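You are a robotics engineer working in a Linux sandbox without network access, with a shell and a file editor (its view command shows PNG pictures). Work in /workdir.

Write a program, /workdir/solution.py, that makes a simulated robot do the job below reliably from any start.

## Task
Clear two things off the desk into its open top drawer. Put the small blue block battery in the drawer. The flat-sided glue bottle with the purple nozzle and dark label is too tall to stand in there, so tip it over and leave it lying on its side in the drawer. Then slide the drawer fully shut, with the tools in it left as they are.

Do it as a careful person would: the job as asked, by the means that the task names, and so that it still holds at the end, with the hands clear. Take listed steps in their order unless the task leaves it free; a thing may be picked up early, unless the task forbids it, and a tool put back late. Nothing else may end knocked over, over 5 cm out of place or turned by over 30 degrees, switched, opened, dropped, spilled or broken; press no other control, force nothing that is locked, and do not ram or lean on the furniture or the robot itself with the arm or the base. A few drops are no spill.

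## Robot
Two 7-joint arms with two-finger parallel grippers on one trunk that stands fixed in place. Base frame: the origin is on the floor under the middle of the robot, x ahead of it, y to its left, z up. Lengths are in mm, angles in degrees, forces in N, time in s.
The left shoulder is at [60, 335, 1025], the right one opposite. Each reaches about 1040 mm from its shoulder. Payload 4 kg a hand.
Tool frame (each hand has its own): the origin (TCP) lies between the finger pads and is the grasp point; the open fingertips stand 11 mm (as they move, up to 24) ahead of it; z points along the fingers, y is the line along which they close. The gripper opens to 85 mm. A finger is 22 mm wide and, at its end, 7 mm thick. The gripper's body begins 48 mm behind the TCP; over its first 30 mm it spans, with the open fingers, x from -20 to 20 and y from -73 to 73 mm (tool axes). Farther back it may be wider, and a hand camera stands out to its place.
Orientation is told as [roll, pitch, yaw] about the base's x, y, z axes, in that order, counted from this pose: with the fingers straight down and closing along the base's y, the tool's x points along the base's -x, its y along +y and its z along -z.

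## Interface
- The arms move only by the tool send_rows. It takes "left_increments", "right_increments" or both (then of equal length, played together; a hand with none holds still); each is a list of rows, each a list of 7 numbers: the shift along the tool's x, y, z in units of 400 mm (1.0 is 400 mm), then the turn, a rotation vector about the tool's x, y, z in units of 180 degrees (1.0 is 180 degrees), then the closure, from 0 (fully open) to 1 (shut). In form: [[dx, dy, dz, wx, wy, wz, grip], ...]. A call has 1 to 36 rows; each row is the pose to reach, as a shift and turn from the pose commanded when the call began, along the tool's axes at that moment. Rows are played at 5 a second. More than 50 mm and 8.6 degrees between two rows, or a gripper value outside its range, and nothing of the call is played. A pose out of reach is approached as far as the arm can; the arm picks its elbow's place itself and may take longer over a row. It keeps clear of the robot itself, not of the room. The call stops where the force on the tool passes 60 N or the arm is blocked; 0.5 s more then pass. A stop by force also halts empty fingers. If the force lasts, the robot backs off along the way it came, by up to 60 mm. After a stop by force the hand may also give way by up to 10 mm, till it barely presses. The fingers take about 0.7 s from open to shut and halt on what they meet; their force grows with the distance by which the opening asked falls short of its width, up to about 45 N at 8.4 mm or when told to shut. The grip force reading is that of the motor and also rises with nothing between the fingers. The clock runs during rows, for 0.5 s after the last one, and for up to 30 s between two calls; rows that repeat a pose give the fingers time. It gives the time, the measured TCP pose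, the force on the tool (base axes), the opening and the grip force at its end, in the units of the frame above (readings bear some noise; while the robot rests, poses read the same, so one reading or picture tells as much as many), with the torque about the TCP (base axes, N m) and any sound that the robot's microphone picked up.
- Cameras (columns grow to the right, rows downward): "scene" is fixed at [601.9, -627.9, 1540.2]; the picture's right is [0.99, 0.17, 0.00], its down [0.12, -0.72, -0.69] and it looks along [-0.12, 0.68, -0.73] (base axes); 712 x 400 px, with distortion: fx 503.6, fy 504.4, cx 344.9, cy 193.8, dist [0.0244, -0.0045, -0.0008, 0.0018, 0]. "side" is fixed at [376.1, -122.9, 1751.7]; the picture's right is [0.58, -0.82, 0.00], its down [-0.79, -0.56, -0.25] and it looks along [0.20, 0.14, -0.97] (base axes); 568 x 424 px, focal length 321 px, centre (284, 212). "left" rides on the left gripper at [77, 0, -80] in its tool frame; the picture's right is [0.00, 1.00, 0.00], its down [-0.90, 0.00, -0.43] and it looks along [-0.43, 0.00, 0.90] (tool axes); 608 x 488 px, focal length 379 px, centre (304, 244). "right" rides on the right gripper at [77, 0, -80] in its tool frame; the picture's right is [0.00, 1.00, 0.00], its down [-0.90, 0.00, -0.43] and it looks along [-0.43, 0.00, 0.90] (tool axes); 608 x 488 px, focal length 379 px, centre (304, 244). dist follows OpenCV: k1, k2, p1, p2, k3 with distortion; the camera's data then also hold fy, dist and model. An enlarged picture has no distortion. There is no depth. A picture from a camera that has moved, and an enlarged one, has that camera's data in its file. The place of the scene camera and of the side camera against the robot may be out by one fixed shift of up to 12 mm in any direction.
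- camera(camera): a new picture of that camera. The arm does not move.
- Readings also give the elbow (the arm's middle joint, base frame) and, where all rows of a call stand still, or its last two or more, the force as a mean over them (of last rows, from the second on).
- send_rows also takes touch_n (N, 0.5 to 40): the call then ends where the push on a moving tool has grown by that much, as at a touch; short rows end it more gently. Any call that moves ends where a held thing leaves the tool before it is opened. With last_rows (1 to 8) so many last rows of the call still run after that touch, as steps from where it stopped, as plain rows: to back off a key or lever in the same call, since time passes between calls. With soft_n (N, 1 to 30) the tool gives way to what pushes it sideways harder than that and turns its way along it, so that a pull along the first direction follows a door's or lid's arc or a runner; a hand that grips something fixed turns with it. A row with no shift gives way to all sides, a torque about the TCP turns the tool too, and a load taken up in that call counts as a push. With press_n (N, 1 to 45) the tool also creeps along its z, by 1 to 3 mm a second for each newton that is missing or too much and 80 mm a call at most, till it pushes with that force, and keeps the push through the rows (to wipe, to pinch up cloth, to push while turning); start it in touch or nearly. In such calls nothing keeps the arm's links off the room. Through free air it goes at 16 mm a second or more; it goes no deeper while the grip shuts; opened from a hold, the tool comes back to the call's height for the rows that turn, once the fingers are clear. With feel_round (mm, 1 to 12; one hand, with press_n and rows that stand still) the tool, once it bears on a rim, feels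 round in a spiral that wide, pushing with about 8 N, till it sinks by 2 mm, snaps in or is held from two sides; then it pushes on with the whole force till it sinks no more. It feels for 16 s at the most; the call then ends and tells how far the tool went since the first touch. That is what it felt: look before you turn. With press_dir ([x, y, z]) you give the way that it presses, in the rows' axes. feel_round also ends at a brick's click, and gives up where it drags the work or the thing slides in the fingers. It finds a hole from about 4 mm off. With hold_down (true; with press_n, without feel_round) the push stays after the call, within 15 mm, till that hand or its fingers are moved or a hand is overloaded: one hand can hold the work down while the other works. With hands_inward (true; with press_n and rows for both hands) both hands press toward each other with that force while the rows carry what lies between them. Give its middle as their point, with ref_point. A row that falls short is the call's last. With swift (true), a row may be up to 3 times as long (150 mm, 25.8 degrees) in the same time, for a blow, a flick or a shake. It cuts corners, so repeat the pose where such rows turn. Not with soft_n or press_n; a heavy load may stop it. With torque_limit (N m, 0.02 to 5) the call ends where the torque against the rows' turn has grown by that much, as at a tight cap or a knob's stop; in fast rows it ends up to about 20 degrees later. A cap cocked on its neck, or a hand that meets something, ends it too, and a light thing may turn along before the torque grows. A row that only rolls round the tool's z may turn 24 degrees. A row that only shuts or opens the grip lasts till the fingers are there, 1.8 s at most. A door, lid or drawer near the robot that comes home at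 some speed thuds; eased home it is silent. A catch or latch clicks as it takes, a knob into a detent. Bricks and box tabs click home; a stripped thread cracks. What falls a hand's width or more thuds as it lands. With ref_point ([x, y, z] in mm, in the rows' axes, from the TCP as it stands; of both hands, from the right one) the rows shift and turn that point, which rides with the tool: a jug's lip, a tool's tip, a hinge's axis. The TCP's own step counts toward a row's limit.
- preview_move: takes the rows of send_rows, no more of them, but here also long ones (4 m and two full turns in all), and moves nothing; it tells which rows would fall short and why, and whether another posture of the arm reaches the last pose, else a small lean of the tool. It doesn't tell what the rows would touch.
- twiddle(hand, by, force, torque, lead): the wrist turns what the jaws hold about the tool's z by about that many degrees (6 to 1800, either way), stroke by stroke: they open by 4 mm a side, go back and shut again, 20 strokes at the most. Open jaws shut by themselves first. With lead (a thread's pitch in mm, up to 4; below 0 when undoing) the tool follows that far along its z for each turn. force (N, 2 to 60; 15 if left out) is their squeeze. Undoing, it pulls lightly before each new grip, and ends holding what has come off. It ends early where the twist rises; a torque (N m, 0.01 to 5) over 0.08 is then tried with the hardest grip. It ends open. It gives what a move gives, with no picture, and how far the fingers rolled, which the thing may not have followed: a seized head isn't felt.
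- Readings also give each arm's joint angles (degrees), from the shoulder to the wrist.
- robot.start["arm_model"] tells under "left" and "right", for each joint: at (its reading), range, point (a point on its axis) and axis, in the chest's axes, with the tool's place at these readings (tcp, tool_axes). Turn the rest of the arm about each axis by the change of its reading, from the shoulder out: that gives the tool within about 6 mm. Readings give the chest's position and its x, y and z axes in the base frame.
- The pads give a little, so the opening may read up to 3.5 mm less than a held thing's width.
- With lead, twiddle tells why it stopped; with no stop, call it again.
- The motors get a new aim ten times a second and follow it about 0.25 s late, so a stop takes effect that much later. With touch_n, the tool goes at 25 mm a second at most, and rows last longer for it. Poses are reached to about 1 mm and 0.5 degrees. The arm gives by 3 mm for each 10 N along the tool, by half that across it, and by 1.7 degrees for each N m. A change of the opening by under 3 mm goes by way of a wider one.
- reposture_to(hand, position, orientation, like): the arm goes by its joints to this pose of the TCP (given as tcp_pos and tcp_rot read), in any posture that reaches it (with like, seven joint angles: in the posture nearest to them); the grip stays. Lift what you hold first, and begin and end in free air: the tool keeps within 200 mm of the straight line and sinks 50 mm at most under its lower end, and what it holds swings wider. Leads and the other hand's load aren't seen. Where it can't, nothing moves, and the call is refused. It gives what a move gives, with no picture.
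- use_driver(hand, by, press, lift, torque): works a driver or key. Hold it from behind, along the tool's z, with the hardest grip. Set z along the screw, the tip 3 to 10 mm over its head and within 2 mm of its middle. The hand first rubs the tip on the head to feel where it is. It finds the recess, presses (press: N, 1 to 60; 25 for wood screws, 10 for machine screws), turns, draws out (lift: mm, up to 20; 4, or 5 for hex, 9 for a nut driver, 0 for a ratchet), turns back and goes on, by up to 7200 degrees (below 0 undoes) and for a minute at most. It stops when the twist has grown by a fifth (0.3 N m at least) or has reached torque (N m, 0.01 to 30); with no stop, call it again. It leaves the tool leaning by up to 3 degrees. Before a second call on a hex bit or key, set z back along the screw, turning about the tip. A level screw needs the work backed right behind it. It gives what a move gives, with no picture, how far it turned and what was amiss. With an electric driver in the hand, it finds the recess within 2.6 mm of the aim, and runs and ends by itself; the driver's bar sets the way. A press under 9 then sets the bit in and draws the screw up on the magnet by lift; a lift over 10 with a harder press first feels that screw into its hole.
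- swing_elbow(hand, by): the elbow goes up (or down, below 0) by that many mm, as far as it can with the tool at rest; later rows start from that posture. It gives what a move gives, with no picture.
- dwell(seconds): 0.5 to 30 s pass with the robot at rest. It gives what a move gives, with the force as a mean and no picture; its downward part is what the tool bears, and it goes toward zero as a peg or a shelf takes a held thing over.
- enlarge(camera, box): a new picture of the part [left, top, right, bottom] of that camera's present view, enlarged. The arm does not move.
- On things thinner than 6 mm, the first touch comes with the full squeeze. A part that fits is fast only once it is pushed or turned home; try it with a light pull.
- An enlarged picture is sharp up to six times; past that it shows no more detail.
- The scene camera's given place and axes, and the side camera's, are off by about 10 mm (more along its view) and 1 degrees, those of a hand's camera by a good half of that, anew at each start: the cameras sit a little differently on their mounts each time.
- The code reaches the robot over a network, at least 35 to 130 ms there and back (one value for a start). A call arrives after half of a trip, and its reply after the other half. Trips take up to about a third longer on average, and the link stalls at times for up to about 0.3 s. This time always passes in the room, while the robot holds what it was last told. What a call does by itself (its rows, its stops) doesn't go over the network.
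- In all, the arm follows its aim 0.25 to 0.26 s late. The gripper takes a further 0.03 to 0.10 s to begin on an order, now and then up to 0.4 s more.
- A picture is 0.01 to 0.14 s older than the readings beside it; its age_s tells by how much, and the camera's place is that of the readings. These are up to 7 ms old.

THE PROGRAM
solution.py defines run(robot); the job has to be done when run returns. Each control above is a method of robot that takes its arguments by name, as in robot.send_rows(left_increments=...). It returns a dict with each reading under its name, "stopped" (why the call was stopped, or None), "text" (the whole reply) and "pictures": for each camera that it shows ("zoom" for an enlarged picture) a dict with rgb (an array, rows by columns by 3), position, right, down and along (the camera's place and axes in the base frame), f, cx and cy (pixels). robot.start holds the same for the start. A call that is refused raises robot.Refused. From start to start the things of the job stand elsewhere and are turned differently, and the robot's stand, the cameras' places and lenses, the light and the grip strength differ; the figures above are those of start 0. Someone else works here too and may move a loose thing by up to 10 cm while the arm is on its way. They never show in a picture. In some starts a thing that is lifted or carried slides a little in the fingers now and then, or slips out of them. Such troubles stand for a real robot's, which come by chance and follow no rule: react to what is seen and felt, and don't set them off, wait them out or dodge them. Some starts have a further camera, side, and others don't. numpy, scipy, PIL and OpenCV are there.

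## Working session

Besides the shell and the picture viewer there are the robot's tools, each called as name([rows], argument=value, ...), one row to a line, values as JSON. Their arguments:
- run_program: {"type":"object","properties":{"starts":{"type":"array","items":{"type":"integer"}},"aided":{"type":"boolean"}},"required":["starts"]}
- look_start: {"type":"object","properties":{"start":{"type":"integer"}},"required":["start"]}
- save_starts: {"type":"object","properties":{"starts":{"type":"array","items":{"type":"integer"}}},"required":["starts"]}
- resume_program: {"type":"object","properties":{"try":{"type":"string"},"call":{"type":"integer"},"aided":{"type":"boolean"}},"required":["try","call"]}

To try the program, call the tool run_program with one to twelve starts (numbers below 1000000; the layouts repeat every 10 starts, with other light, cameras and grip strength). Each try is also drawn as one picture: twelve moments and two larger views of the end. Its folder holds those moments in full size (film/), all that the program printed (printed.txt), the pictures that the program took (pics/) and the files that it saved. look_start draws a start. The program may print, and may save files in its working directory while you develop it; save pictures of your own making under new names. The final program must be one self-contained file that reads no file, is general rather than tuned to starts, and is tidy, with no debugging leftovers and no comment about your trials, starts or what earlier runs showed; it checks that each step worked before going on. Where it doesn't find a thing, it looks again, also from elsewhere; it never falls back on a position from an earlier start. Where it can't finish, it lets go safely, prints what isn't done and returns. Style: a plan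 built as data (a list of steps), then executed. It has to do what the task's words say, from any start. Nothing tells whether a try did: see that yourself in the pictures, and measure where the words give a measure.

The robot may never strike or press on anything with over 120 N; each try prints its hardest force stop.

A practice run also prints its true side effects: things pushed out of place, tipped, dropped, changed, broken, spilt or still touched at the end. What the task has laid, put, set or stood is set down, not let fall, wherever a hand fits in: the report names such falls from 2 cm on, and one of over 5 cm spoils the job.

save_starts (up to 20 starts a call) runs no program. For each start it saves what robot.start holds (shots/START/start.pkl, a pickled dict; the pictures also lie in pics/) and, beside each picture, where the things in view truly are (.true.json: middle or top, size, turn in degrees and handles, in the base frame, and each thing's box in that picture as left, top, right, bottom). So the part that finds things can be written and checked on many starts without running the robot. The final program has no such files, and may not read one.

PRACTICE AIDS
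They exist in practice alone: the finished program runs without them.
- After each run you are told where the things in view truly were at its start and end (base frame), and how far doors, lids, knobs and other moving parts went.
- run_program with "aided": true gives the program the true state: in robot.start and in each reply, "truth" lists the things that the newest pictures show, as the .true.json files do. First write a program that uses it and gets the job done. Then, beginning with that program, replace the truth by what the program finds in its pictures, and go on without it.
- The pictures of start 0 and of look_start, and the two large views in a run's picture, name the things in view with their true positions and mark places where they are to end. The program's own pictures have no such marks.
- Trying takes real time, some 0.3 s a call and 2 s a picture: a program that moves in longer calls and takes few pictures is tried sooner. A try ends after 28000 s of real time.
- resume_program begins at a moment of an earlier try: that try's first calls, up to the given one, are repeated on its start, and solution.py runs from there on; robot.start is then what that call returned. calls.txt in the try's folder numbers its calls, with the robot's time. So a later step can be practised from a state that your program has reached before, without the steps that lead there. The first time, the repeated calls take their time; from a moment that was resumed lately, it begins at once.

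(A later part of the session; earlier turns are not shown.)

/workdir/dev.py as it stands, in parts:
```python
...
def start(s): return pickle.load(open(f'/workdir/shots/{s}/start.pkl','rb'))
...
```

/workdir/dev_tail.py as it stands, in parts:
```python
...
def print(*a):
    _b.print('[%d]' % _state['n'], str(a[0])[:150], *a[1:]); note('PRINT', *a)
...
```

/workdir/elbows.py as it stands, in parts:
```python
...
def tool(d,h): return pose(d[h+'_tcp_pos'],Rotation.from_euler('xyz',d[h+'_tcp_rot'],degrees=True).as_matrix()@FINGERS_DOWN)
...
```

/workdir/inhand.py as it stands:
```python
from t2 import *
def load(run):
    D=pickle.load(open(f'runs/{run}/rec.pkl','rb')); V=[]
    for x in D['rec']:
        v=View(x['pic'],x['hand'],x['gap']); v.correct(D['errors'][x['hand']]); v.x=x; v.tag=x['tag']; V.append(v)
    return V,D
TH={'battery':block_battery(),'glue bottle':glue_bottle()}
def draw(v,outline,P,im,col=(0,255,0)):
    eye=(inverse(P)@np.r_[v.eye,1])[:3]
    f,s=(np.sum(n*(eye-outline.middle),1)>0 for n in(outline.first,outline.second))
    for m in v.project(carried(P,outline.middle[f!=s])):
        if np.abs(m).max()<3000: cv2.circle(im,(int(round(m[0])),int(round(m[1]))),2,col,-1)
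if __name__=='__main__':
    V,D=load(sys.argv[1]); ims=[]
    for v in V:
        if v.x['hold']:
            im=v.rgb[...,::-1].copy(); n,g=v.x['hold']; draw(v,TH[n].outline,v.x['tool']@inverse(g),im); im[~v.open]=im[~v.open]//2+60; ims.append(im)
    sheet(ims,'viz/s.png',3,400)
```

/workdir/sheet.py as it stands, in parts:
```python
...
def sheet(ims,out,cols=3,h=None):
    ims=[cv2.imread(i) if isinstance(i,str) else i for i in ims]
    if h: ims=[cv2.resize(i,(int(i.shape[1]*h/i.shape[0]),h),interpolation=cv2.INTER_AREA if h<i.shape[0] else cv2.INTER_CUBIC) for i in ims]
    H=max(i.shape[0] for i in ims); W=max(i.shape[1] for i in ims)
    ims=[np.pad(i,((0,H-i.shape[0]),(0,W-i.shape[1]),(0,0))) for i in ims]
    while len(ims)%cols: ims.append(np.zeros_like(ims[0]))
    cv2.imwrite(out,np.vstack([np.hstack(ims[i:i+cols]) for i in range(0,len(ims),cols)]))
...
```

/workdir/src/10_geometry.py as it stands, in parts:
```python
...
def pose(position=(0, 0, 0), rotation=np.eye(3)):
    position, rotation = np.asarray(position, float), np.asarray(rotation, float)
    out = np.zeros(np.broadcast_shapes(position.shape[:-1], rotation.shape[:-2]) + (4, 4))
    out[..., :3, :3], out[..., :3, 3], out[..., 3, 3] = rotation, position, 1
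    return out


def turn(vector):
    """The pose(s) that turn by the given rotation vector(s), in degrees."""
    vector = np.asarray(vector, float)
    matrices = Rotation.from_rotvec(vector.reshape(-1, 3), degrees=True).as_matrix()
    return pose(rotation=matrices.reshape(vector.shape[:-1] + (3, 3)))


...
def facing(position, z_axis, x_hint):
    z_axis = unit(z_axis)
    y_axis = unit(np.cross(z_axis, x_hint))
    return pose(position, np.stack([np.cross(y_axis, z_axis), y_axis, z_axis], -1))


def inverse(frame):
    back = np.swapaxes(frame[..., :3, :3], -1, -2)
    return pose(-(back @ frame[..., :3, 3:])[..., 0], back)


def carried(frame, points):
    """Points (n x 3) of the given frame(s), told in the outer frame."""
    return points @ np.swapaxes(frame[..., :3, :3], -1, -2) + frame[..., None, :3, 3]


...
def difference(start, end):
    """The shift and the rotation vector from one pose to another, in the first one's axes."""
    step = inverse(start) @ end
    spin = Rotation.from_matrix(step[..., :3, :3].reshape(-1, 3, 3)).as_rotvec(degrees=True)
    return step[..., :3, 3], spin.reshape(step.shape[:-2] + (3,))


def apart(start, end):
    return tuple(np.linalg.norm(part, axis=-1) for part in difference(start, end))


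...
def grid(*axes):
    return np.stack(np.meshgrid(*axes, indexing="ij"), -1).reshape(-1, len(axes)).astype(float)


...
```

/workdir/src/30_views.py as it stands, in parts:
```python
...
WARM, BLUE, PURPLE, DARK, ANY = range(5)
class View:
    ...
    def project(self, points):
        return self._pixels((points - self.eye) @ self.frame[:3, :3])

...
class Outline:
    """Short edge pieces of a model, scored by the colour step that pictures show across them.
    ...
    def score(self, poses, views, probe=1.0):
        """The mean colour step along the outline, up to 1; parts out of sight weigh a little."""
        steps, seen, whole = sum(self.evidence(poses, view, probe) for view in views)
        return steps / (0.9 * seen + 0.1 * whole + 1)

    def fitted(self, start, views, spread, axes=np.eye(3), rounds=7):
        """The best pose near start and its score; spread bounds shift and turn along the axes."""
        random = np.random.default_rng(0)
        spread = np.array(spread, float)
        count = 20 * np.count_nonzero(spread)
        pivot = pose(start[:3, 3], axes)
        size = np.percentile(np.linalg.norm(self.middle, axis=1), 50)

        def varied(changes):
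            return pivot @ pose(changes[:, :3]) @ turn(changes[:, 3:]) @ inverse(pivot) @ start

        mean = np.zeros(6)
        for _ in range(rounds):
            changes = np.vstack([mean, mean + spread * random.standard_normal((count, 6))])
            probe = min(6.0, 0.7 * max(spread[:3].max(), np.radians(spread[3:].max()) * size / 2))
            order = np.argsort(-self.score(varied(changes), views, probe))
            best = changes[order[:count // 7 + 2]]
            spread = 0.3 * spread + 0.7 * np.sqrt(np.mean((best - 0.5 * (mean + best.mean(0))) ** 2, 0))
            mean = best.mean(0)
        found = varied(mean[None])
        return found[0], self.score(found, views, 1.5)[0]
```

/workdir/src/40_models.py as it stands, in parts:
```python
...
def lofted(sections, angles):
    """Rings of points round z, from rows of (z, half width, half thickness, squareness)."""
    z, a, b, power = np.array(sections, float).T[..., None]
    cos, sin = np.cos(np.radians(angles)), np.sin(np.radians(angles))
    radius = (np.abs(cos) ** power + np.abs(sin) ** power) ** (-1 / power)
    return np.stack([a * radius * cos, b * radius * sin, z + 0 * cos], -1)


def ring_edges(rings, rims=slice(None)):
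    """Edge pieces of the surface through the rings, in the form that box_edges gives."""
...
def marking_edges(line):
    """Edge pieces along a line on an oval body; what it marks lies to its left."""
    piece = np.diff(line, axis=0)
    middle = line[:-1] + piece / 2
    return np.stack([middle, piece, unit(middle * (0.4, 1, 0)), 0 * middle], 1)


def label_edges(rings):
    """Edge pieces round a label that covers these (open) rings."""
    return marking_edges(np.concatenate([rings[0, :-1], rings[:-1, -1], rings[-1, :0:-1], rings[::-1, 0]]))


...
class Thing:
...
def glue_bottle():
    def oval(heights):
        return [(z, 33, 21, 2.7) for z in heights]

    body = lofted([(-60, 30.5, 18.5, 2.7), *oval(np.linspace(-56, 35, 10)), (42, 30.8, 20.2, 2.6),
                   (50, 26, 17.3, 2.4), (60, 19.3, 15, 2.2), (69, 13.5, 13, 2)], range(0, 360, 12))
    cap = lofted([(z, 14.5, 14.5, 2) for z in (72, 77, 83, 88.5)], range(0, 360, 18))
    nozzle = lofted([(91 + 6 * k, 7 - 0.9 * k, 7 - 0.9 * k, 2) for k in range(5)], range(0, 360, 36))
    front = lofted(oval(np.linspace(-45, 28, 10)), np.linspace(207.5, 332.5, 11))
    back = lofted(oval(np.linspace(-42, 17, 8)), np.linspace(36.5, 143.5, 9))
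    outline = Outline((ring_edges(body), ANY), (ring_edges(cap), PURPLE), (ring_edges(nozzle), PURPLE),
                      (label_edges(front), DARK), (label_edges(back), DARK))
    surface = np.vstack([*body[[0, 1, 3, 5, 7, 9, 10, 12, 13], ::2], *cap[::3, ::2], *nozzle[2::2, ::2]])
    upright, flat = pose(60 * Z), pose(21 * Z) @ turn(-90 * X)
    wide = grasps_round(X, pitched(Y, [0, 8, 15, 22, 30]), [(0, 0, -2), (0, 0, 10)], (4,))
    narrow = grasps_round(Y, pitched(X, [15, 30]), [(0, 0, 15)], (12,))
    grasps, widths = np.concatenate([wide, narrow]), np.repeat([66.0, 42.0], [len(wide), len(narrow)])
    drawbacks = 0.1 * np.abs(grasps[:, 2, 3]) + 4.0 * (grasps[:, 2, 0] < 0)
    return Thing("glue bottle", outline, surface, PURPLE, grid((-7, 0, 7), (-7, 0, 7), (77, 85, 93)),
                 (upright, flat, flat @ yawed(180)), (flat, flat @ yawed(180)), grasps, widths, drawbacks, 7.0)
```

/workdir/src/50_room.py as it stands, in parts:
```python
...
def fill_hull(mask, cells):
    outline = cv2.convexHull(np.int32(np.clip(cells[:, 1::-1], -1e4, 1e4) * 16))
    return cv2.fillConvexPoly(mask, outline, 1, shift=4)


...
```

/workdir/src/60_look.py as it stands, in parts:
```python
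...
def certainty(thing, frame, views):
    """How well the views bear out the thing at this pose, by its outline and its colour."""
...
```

```bash
cd /workdir && python - <<'EOF'
p='src/40_models.py'; s=open(p).read()
old=s[s.index('    body = lofted([(-60'):s.index('    surface = np.vstack([*body')]
new='''    body = lofted([(-60, 30.5, 18.5, 2.7), *oval(np.linspace(-56, 33, 10)), (42, 30.3, 20.2, 2.6),
                   (50, 24.8, 17.3, 2.4), (60, 17.5, 14.5, 2.2), (69, 12.8, 12.5, 2)], range(0, 360, 12))
    cap = lofted([(z, 14.1, 14.1, 2) for z in (72, 77, 83, 88)], range(0, 360, 15))
    nozzle = lofted([(91 + 6 * k, *[6.6 - 0.8 * k] * 2, 2) for k in range(5)], range(0, 360, 30))
    front = lofted(oval(np.linspace(-45, 28, 10)), np.linspace(207.5, 332.5, 11))
    back = lofted(oval(np.linspace(-42, 17.5, 8)), np.linspace(36.5, 143.5, 9))
    outline = Outline((ring_edges(body, slice(-1)), ANY), (ring_edges(cap, slice(1, None)), PURPLE),
                      (marking_edges(np.vstack([cap[0], cap[0, :1]])), PURPLE),
                      (ring_edges(nozzle, slice(1, None)), PURPLE),
                      (label_edges(front), DARK), (label_edges(back), DARK))
'''
s=s.replace(old,new); open(p,'w').write(s)
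EOF
cat > t13.py <<'EOF'
from inhand import *
def held_pose(thing, view, tool, grasp):
    x, z, angle = grid(range(-36, 37, 4), range(-16, 25, 4), range(-24, 25, 6)).T
    guesses = tool @ pose(np.c_[x, 0 * x, z]) @ turn(angle[:, None] * Y) @ inverse(grasp)
    sc=thing.outline.score(guesses, [view], 2)
    best = guesses[np.argsort(-sc)[:3]]
    fits=[thing.outline.fitted(g, [view], (2, 0.5, 2, 2, 3, 2), tool[:3, :3]) for g in best]
    return max(fits,key=lambda f:f[1])+(fits,)
ims=[]
name=sys.argv[1]
for run in sys.argv[2:]:
    V,D=load(run)
    for v in V:
        if v.x['hold'] and v.x['hold'][0][0]==name[0]:
            n,g=v.x['hold']; T=v.x['tool']; t=time.time()
            P,s,fits=held_pose(TH[n],v,T,g); t=time.time()-t
            f=lambda P: np.round(np.r_[difference(np.eye(4),inverse(T)@P@g)])
            print(run,v.x.get('n'),'%.2f nominal %.2f cert %.2f'%(s,TH[n].outline.score((T@inverse(g))[None],[v],1.5)[0],certainty(TH[n],P,[v])),f(P),[f(p)[[0,2,4]] for p,_ in fits],'%.1fs'%t)
            im=v.rgb[...,::-1].copy(); draw(v,TH[n].outline,P,im); ims.append(im)
sheet(ims,'viz/s.png',5,260)
EOF
python t13.py glue 006_start0 007_start1 007_start2 007_start3
```

```text
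006_start0 None 0.65 nominal 0.50 cert 0.68 [ 1. -0.  1. -1.  0. -0.] [array([2., 1., 0.]), array([ 4., 13., 11.]), array([1., 1., 0.])] 1.0s
006_start0 None 0.61 nominal 0.45 cert 0.65 [ 2. -1.  1. -1.  0. -0.] [array([2., 1., 0.]), array([ 3., 12., 10.]), array([ 4., 15., 12.])] 0.9s
006_start0 None 0.68 nominal 0.30 cert 0.00 [ 37.   0. -10.  -1.  29.  -2.] [array([ 37., -10.,  29.]), array([ 26., -17.,  23.]), array([ 27., -17.,  24.])] 0.6s
006_start0 None 0.66 nominal 0.17 cert 0.00 [ 32.   0. -13.   0.  24.  -6.] [array([ 32., -13.,  24.]), array([ 8., -0., 22.]), array([-3.,  8., 23.])] 0.8s
006_start0 None 0.68 nominal 0.19 cert 0.00 [ 36.  -0. -10.  -5.  27.  -1.] [array([ 35., -10.,  26.]), array([38., -7., 27.]), array([ 36., -10.,  27.])] 0.6s
007_start1 72 0.61 nominal 0.41 cert 0.30 [-5. -0. -8. -0. -6. -1.] [array([-5., -8., -6.]), array([ 8., 10., 29.]), array([ 6., 12., 31.])] 0.8s
007_start1 74 0.60 nominal 0.40 cert 0.30 [-5. -0. -8. -0. -6. -1.] [array([-3.,  2.,  1.]), array([-5., -8., -6.]), array([ 5., 13., 30.])] 0.9s
007_start1 133 0.54 nominal 0.56 cert 0.43 [-2. -0.  2.  1.  1. -1.] [array([-2.,  2.,  1.]), array([-2.,  2.,  1.]), array([-37., -14.,  24.])] 0.8s
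007_start1 135 0.61 nominal 0.43 cert 0.00 [ 35.   0. -17.   0.  19.   1.] [array([20., -6., 19.]), array([23., -8., 19.]), array([ 35., -17.,  19.])] 0.9s
007_start1 137 0.59 nominal 0.43 cert 0.00 [20.  0. -5.  0. 21. -1.] [array([22., -8., 19.]), array([20., -5., 21.]), array([ 35., -17.,  20.])] 0.8s
007_start2 68 0.66 nominal 0.57 cert 0.65 [-1.  0. -7. -0. -6.  0.] [array([-1., -7., -6.]), array([-1., -5., -5.]), array([ -3., -17., -16.])] 0.9s
007_start2 70 0.62 nominal 0.59 cert 0.62 [-1.  0. -7. -0. -6.  0.] [array([-1., -7., -6.]), array([-1., -5., -5.]), array([-0.,  0., -0.])] 0.9s
007_start2 125 0.63 nominal 0.67 cert 0.44 [-1.  0.  1. -1.  0.  0.] [array([-1.,  1.,  0.]), array([-1., -3., -6.]), array([ 32., -11.,  30.])] 0.9s
007_start2 127 0.64 nominal 0.58 cert 0.00 [24. -0. -8. -3. 22. -2.] [array([ 30., -10.,  27.]), array([-0., -2., -4.]), array([24., -8., 22.])] 0.8s
007_start2 129 0.67 nominal 0.54 cert 0.00 [ 27.   0. -11.  -0.  21.  -0.] [array([ 31., -10.,  30.]), array([ 27., -11.,  21.]), array([27., -7., 30.])] 0.7s
007_start3 107 0.62 nominal 0.22 cert 0.32 [ 32.   1. -12.   4.  25.   0.] [array([ 30., -10.,  26.]), array([ 5.,  7., 26.]), array([ 32., -12.,  25.])] 0.7s
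007_start3 109 0.64 nominal 0.23 cert 0.30 [ 28.   0. -11.  -1.  26.   1.] [array([ 28., -11.,  26.]), array([11., -6., 22.]), array([-11., -17., -16.])] 0.8s
007_start3 111 0.61 nominal 0.35 cert 0.00 [ 3.  0.  1.  1. 24.  0.] [array([ 3.,  1., 24.]), array([-11., -14., -18.]), array([ 34., -13.,  25.])] 0.6s
```

View /workdir/viz/s.png

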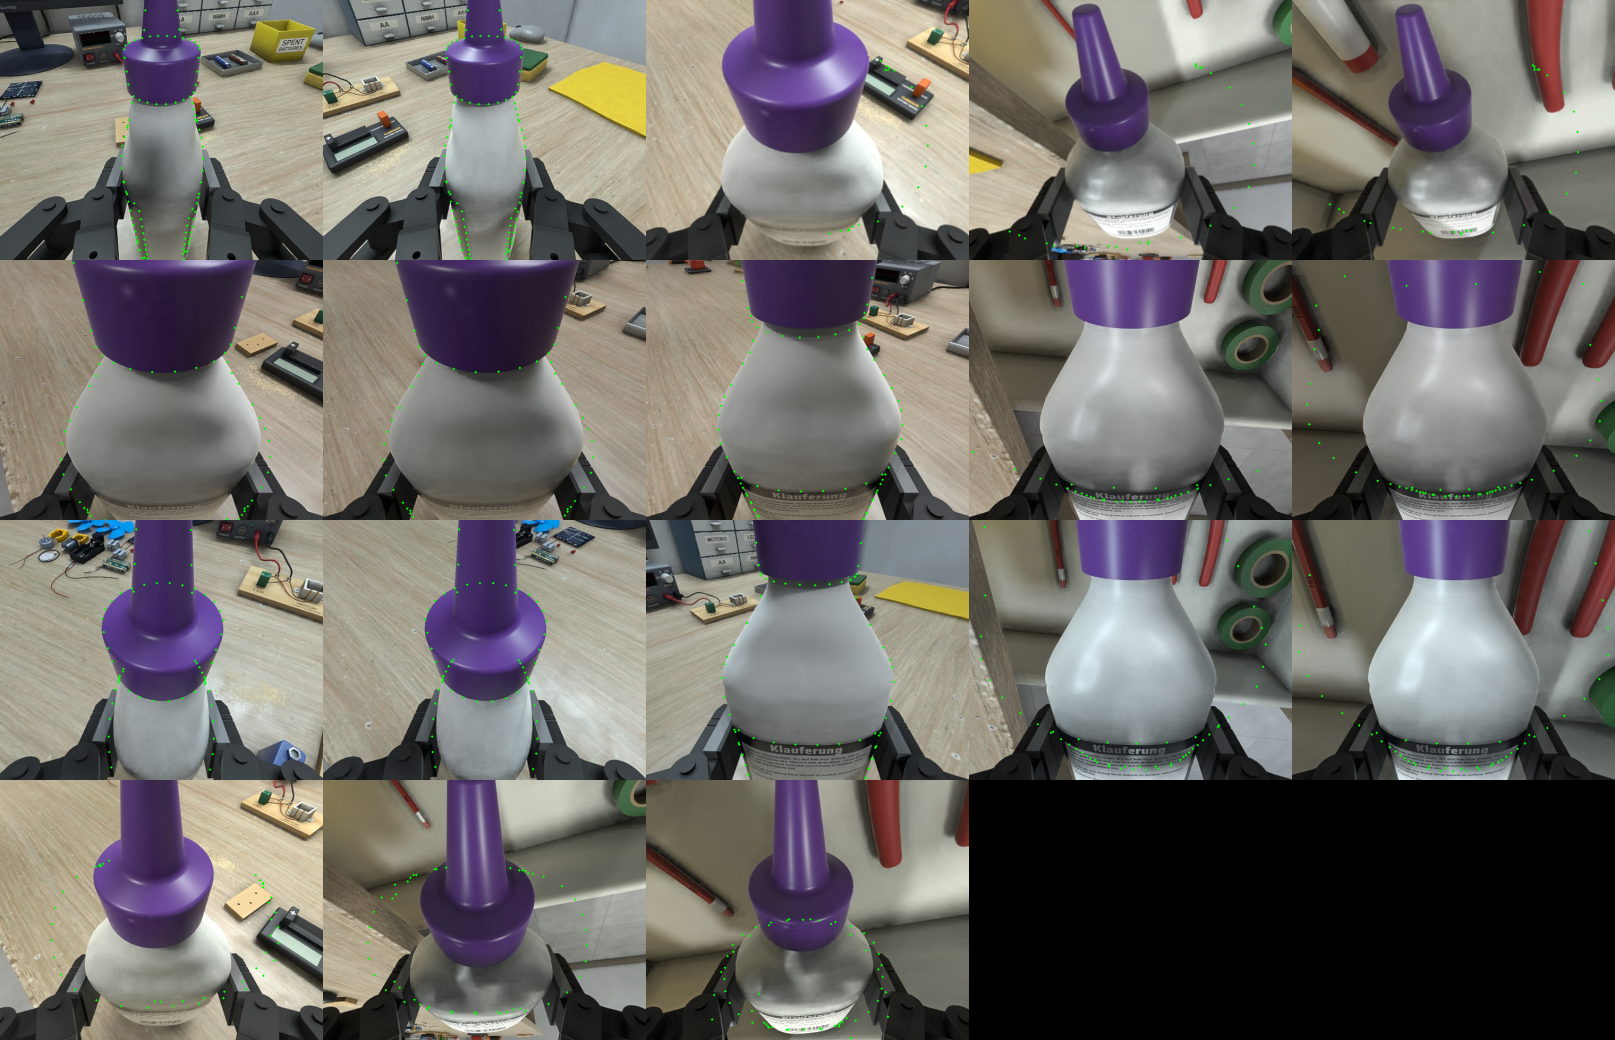

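```bash
cd /workdir && python - <<'EOF'
p='src/30_views.py'; s=open(p).read()
old=s[s.index('    def fitted(self, start'):]
new='''    def fitted(self, start, views, spread, axes=np.eye(3), rounds=7):
        """The best pose near start and its score; spread bounds shift and turn along the axes."""
        size = np.median(np.linalg.norm(self.middle, axis=1))

        def merit(poses, spread):
            probe = 0.7 * max(spread[:3].max(), np.radians(spread[3:].max()) * size / 2)
            return self.score(poses, views, min(probe, 6.0))

        found = searched(merit, start, spread, pose(start[:3, 3], axes), rounds)
        return found, self.score(found[None], views, 1.5)[0]


def searched(merit, start, spread, pivot, rounds):
    """The pose of greatest merit near start, by ever closer samples of shifts and turns about the pivot."""
    def varied(changes):
        return pivot @ pose(changes[:, :3]) @ turn(changes[:, 3:]) @ inverse(pivot) @ start

    random = np.random.default_rng(0)
    mean, spread = np.zeros(6), np.array(spread, float)
    count = 20 * np.count_nonzero(spread)
    for _ in range(rounds):
        changes = np.vstack([mean, mean + spread * random.standard_normal((count, 6))])
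        best = changes[np.argsort(-merit(varied(changes), spread))[:count // 7 + 2]]
        scatter = np.sqrt(np.mean((best - (mean + best.mean(0)) / 2) ** 2, 0))
        mean, spread = best.mean(0), 0.3 * spread + 0.7 * scatter
    return varied(mean[None])[0]
'''
s=s.replace(old,new); open(p,'w').write(s)
EOF
cat > t13.py <<'EOF'
from inhand import *
PARTS=[np.vstack(lofted([(72,14.1,14.1,2),(88,14.1,14.1,2),(91,7,7,2)],range(0,360,20))),np.vstack(lofted([(91,6.6,6.6,2),(115,3.4,3.4,2)],range(0,360,30)))]
def overlap(thing, poses, view):
    shows=view.open[::2,::2]
    seen=(view.colours[::2,::2,thing.colour]>0.12)&shows
    parts=[view.project(carried(poses,p))[...,::-1]/2 for p in PARTS]
    out=[]
    for hulls in zip(*parts):
        m=np.zeros(seen.shape,np.uint8)
        for h in hulls: fill_hull(m,h)
        m=(m>0)&shows
        out.append(np.count_nonzero(m&seen)/max(np.count_nonzero(m|seen),1))
    return np.array(out)
W=float(os.environ.get('W',0.5)); PR=float(os.environ.get('PR',0.001))
def held_pose(thing, view, tool, grasp):
    x, z, angle = grid(range(-36, 37, 4), range(-16, 25, 4), range(-24, 25, 6)).T
    guesses = tool @ pose(np.c_[x, 0 * x, z]) @ turn(angle[:, None] * Y) @ inverse(grasp)
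    def merit(poses,spread=None):
        shift,spin=apart(tool,poses@grasp)
        return overlap(thing,poses,view)+W*thing.outline.score(poses,[view],1.5)-PR*(shift+spin)
    sc=merit(guesses)
    fits=np.array([searched(merit,g,(2,0.5,2,3,2,2),tool,8) for g in guesses[np.argsort(-sc)[:3]]])
    P=fits[merit(fits).argmax()]
    return P,overlap(thing,P[None],view)[0],fits
ims=[]
name=sys.argv[1]
for run in sys.argv[2:]:
    V,D=load(run)
    for v in V:
        if v.x['hold'] and v.x['hold'][0][0]==name[0]:
            n,g=v.x['hold']; T=v.x['tool']; t=time.time()
            P,s,fits=held_pose(TH[n],v,T,g); t=time.time()-t
            f=lambda P: np.round(np.r_[difference(np.eye(4),inverse(T)@P@g)])
            print(run,v.x.get('n'),'%.2f nominal %.2f cert %.2f'%(s,overlap(TH[n],(T@inverse(g))[None],v)[0],certainty(TH[n],P,[v])),f(P),*[f(p)[[0,2,4]] for p in fits],'%.1fs'%t)
            im=v.rgb[...,::-1].copy(); draw(v,TH[n].outline,P,im); ims.append(im)
sheet(ims,'viz/s.png',5,260)
EOF
python t13.py glue 006_start0 007_start1 007_start2 007_start3
```

```text
006_start0 None 0.90 nominal 0.80 cert 0.71 [ 1. -0.  1. -2.  0. -0.] [1. 2. 1.] [1. 1. 0.] [1. 4. 2.] 2.4s
006_start0 None 0.91 nominal 0.82 cert 0.67 [ 1. -0.  3. -0.  0. -0.] [1. 3. 0.] [ 3. 14. 11.] [ 3. 13. 10.] 2.5s
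006_start0 None 0.91 nominal 0.83 cert 0.46 [ 1.  0.  1. -0.  1.  1.] [ -5. -16. -12.] [4. 7. 6.] [1. 1. 1.] 2.5s
006_start0 None 0.76 nominal 0.41 cert 0.39 [-17.  -0.  -5.  -7. -17.  -3.] [-17.  -5. -17.] [-11.   0.  -9.] [-7. 18.  2.] 2.0s
006_start0 None 0.81 nominal 0.41 cert 0.42 [-11.   1.  23.  -3.   1.  -4.] [-11.  23.   1.] [-10.   8.  -5.] [-7. 18.  2.] 2.4s
007_start1 72 0.96 nominal 0.82 cert 0.31 [-5. -0. -7.  0. -5. -1.] [-2.  2.  2.] [-5. -7. -5.] [ -5. -10.  -7.] 2.1s
007_start1 74 0.94 nominal 0.82 cert 0.53 [-2. -0.  3.  1.  1. -1.] [-2.  3.  1.] [-5. -7. -5.] [1. 8. 6.] 2.2s
007_start1 133 0.98 nominal 0.87 cert 0.52 [-1. -0.  1.  1. -0. -1.] [-1.  1. -0.] [-2.  1. -2.] [ -5. -15. -12.] 2.2s
007_start1 135 0.89 nominal 0.85 cert 0.44 [-1.  0.  2. -1. -0.  0.] [ -5. -14. -12.] [-1.  2. -0.] [ -4. -10.  -8.] 2.0s
007_start1 137 0.90 nominal 0.85 cert 0.42 [-1.  0.  2. -1.  0.  0.] [ -5. -15. -12.] [-4. -9. -7.] [-1.  2.  0.] 2.4s
007_start2 68 0.95 nominal 0.93 cert 0.69 [-1.  0. -7.  0. -7.  0.] [-0. -0. -1.] [-1. -7. -7.] [-1. -5. -5.] 2.2s
007_start2 70 0.91 nominal 0.92 cert 0.68 [-1.  0. -7.  0. -7. -0.] [-0.  1.  0.] [-1. -7. -7.] [-0. -4. -4.] 2.3s
007_start2 125 0.99 nominal 0.96 cert 0.55 [-0.  0.  1. -1. -0.  0.] [-0.  1. -0.] [-0.  1. -0.] [-1. -0. -3.] 2.2s
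007_start2 127 0.86 nominal 0.80 cert 0.49 [ 1.  1.  0. -2.  0. -0.] [ 1. -0. -0.] [ 0. -2. -3.] [1. 0. 0.] 2.3s
007_start2 129 0.85 nominal 0.80 cert 0.45 [ 1.  0. -0. -2. -1.  0.] [ 1. -0. -1.] [-0. -2. -3.] [3. 7. 5.] 2.2s
007_start3 107 0.92 nominal 0.85 cert 0.33 [ -4.   0. -12.  -0. -12.  -1.] [16. 23. 23.] [3. 8. 6.] [ -4. -12. -12.] 2.2s
007_start3 109 0.91 nominal 0.71 cert 0.52 [-9.  0. -4.  1. -5. -0.] [-11. -12. -12.] [-9. -4. -5.] [-12. -16. -16.] 2.0s
007_start3 111 0.90 nominal 0.74 cert 0.37 [-11.   0. -14.   0. -18.   0.] [-11. -14. -18.] [-10.  -4. -10.] [-9. -1. -7.] 2.0s
```

View /workdir/viz/s.png

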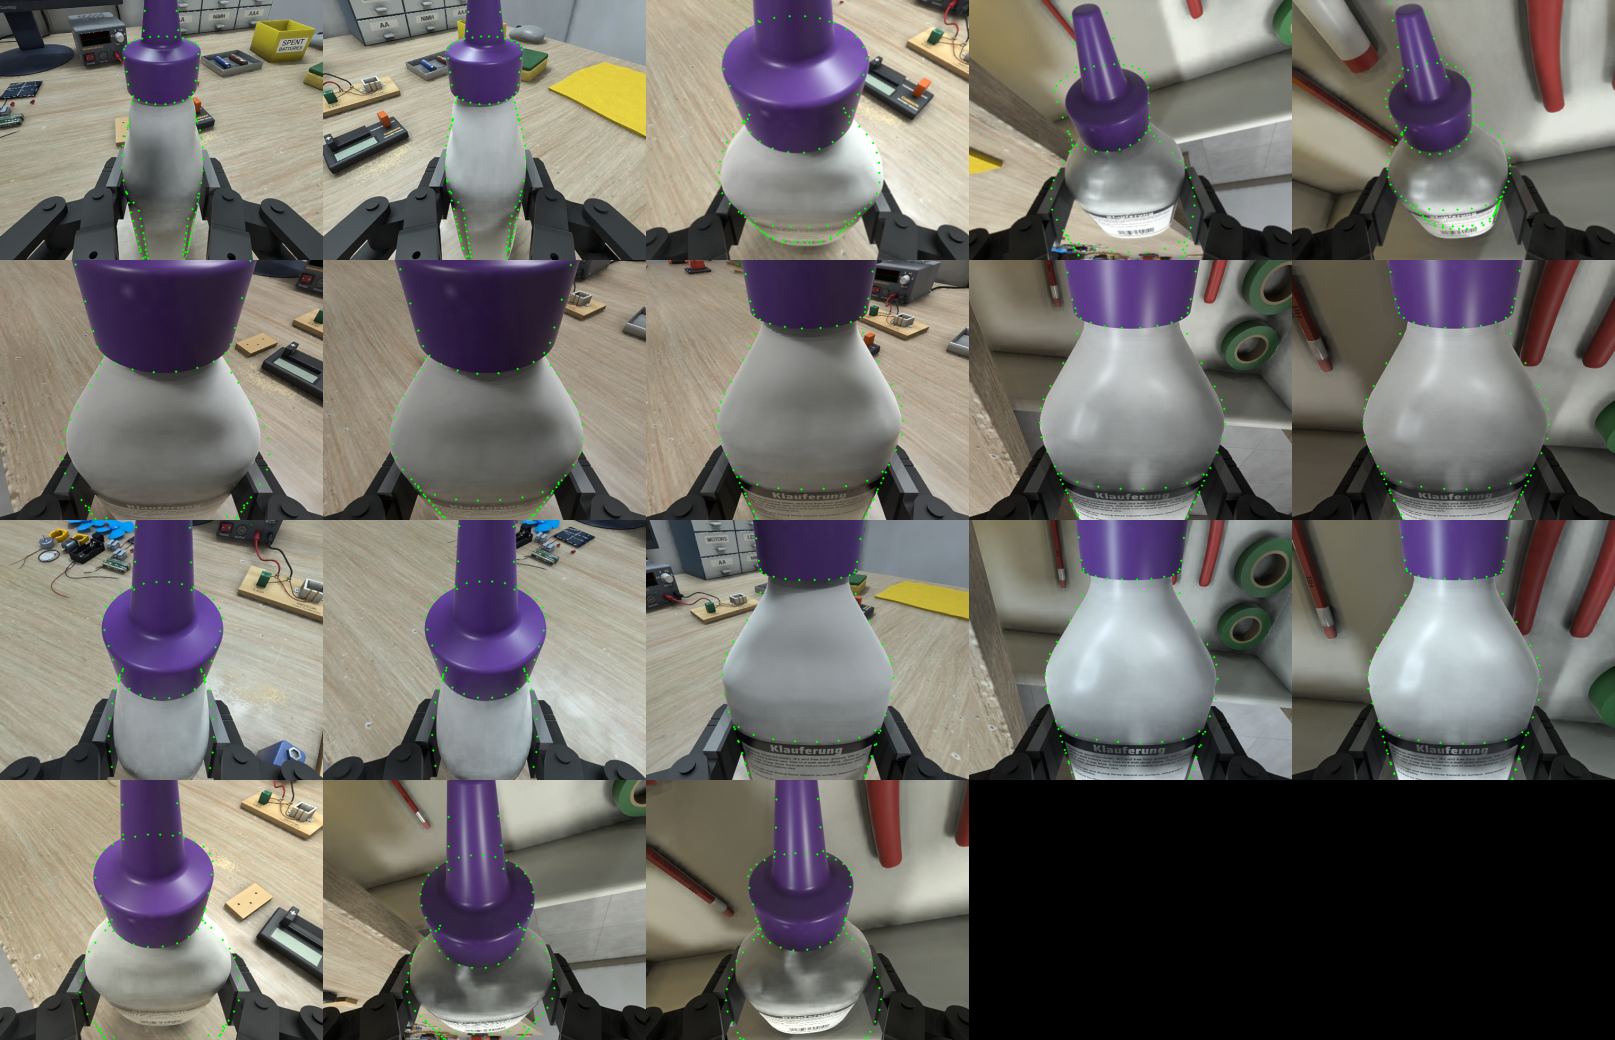

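```bash
cd /workdir && python - <<'EOF'
s=open('t13.py').read()
old=s[s.index('def held_pose'):s.index('ims=[]')]
new='''def held_pose(thing, view, tool, grasp):
    expected = tool @ inverse(grasp)
    pads = facing(tool[:3, 3], expected[:3, 2], np.cross(tool[:3, 1], expected[:3, 2]))
    slide, pitch = grid(range(-36, 37, 3), range(-24, 25, 3)).T
    guesses = pads @ turn(pitch[:, None] * Y) @ pose(slide[:, None] * Z) @ inverse(pads) @ expected
    guess = guesses[overlap(thing, guesses, view).argmax()]
    P = searched(lambda poses, _: overlap(thing, poses, view), guess, (0, 0, 3, 3, 2, 0), pads, 8)
    print(np.round(np.r_[difference(np.eye(4),inverse(pads)@P@inverse(expected)@pads)],1),'max move %.1f'%np.linalg.norm(carried(P,thing.surface)-carried(expected,thing.surface),axis=1).max(),end=' ')
    return P,overlap(thing,P[None],view)[0],[]
'''
s=s.replace(old,new); open('t13.py','w').write(s)
EOF
python t13.py glue 006_start0 007_start1 007_start2 007_start3
```

```text
[-0.   0.   1.3  0.7 -1.3 -0. ] max move 2.7 006_start0 None 0.90 nominal 0.80 cert 0.60 [ 1.  0. -0. -0. -1. -1.] 0.2s
[-0.   0.   1.3  0.7 -1.5 -0. ] max move 3.0 006_start0 None 0.92 nominal 0.82 cert 0.57 [ 1.  0. -0. -0. -2. -1.] 0.2s
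[-0.   0.   0.4 -0.8 -0.6 -0. ] max move 2.1 006_start0 None 0.91 nominal 0.83 cert 0.35 [ 0.  0. -0.  0. -1.  1.] 0.2s
[  0.7   0.5 -20.    4.5  -7.   -0.1] max move 27.1 006_start0 None 0.76 nominal 0.41 cert 0.25 [-18.   0.   9.  -2.  -7.  -4.] 0.3s
[  0.7   0.5 -20.1   4.6  -7.   -0.1] max move 27.3 006_start0 None 0.76 nominal 0.41 cert 0.29 [-18.   0.   9.  -2.  -7.  -4.] 0.3s
[-0.1  0.  -1.3  0.9  1.1  0. ] max move 3.1 007_start1 72 0.97 nominal 0.82 cert 0.38 [-1.  0.  1. -0.  1. -1.] 0.2s
[-0.   0.  -1.8  0.7  0.7  0. ] max move 2.7 007_start1 74 0.96 nominal 0.82 cert 0.39 [-2.  0.  1. -0.  1. -1.] 0.2s
[ 0.   0.  -1.2  0.9 -0.6 -0. ] max move 2.5 007_start1 133 0.99 nominal 0.87 cert 0.42 [-1.  0.  0. -0. -1. -1.] 0.2s
[ 0.   0.  -1.3 -0.2 -0.9 -0. ] max move 2.3 007_start1 135 0.90 nominal 0.85 cert 0.36 [-1.  0.  0.  0. -1.  0.] 0.2s
[ 0.  -0.  -1.3 -0.1 -0.5  0. ] max move 1.7 007_start1 137 0.91 nominal 0.85 cert 0.35 [-1. -0.  0.  0. -1.  0.] 0.2s
[ 0.  -0.  -0.3 -0.4 -0.5 -0. ] max move 1.1 007_start2 68 0.97 nominal 0.93 cert 0.61 [-0. -0.  0.  0. -0.  0.] 0.3s
[ 0.   0.  -0.3 -0.1 -0.6 -0. ] max move 1.1 007_start2 70 0.93 nominal 0.92 cert 0.63 [-0.  0.  0.  0. -1.  0.] 0.3s
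[-0.  -0.  -0.2 -0.1 -0.8 -0. ] max move 1.7 007_start2 125 0.99 nominal 0.96 cert 0.49 [-0.  0.  0.  0. -1.  0.] 0.2s
[-0.  -0.   1.  -0.1  0.   0. ] max move 1.1 007_start2 127 0.86 nominal 0.80 cert 0.44 [ 1. -0. -0.  0.  0.  0.] 0.2s
[ 0.  -0.   1.  -0.1 -0.   0. ] max move 1.0 007_start2 129 0.86 nominal 0.80 cert 0.42 [ 1. -0. -0.  0. -0.  0.] 0.2s
[ 0.   0.  -0.7  0.7 -1.3 -0. ] max move 2.8 007_start3 107 0.94 nominal 0.85 cert 0.28 [-1.  0.  0. -0. -1. -1.] 0.2s
[-0.2 -0.1 -7.  -0.6  1.5  0. ] max move 7.9 007_start3 109 0.92 nominal 0.71 cert 0.39 [-6. -0.  4.  0.  2.  1.] 0.3s
[ 0.5 -0.1 -7.8 -0.5 -3.4  0. ] max move 10.4 007_start3 111 0.92 nominal 0.74 cert 0.30 [-7. -0.  3.  0. -3.  0.] 0.2s
```

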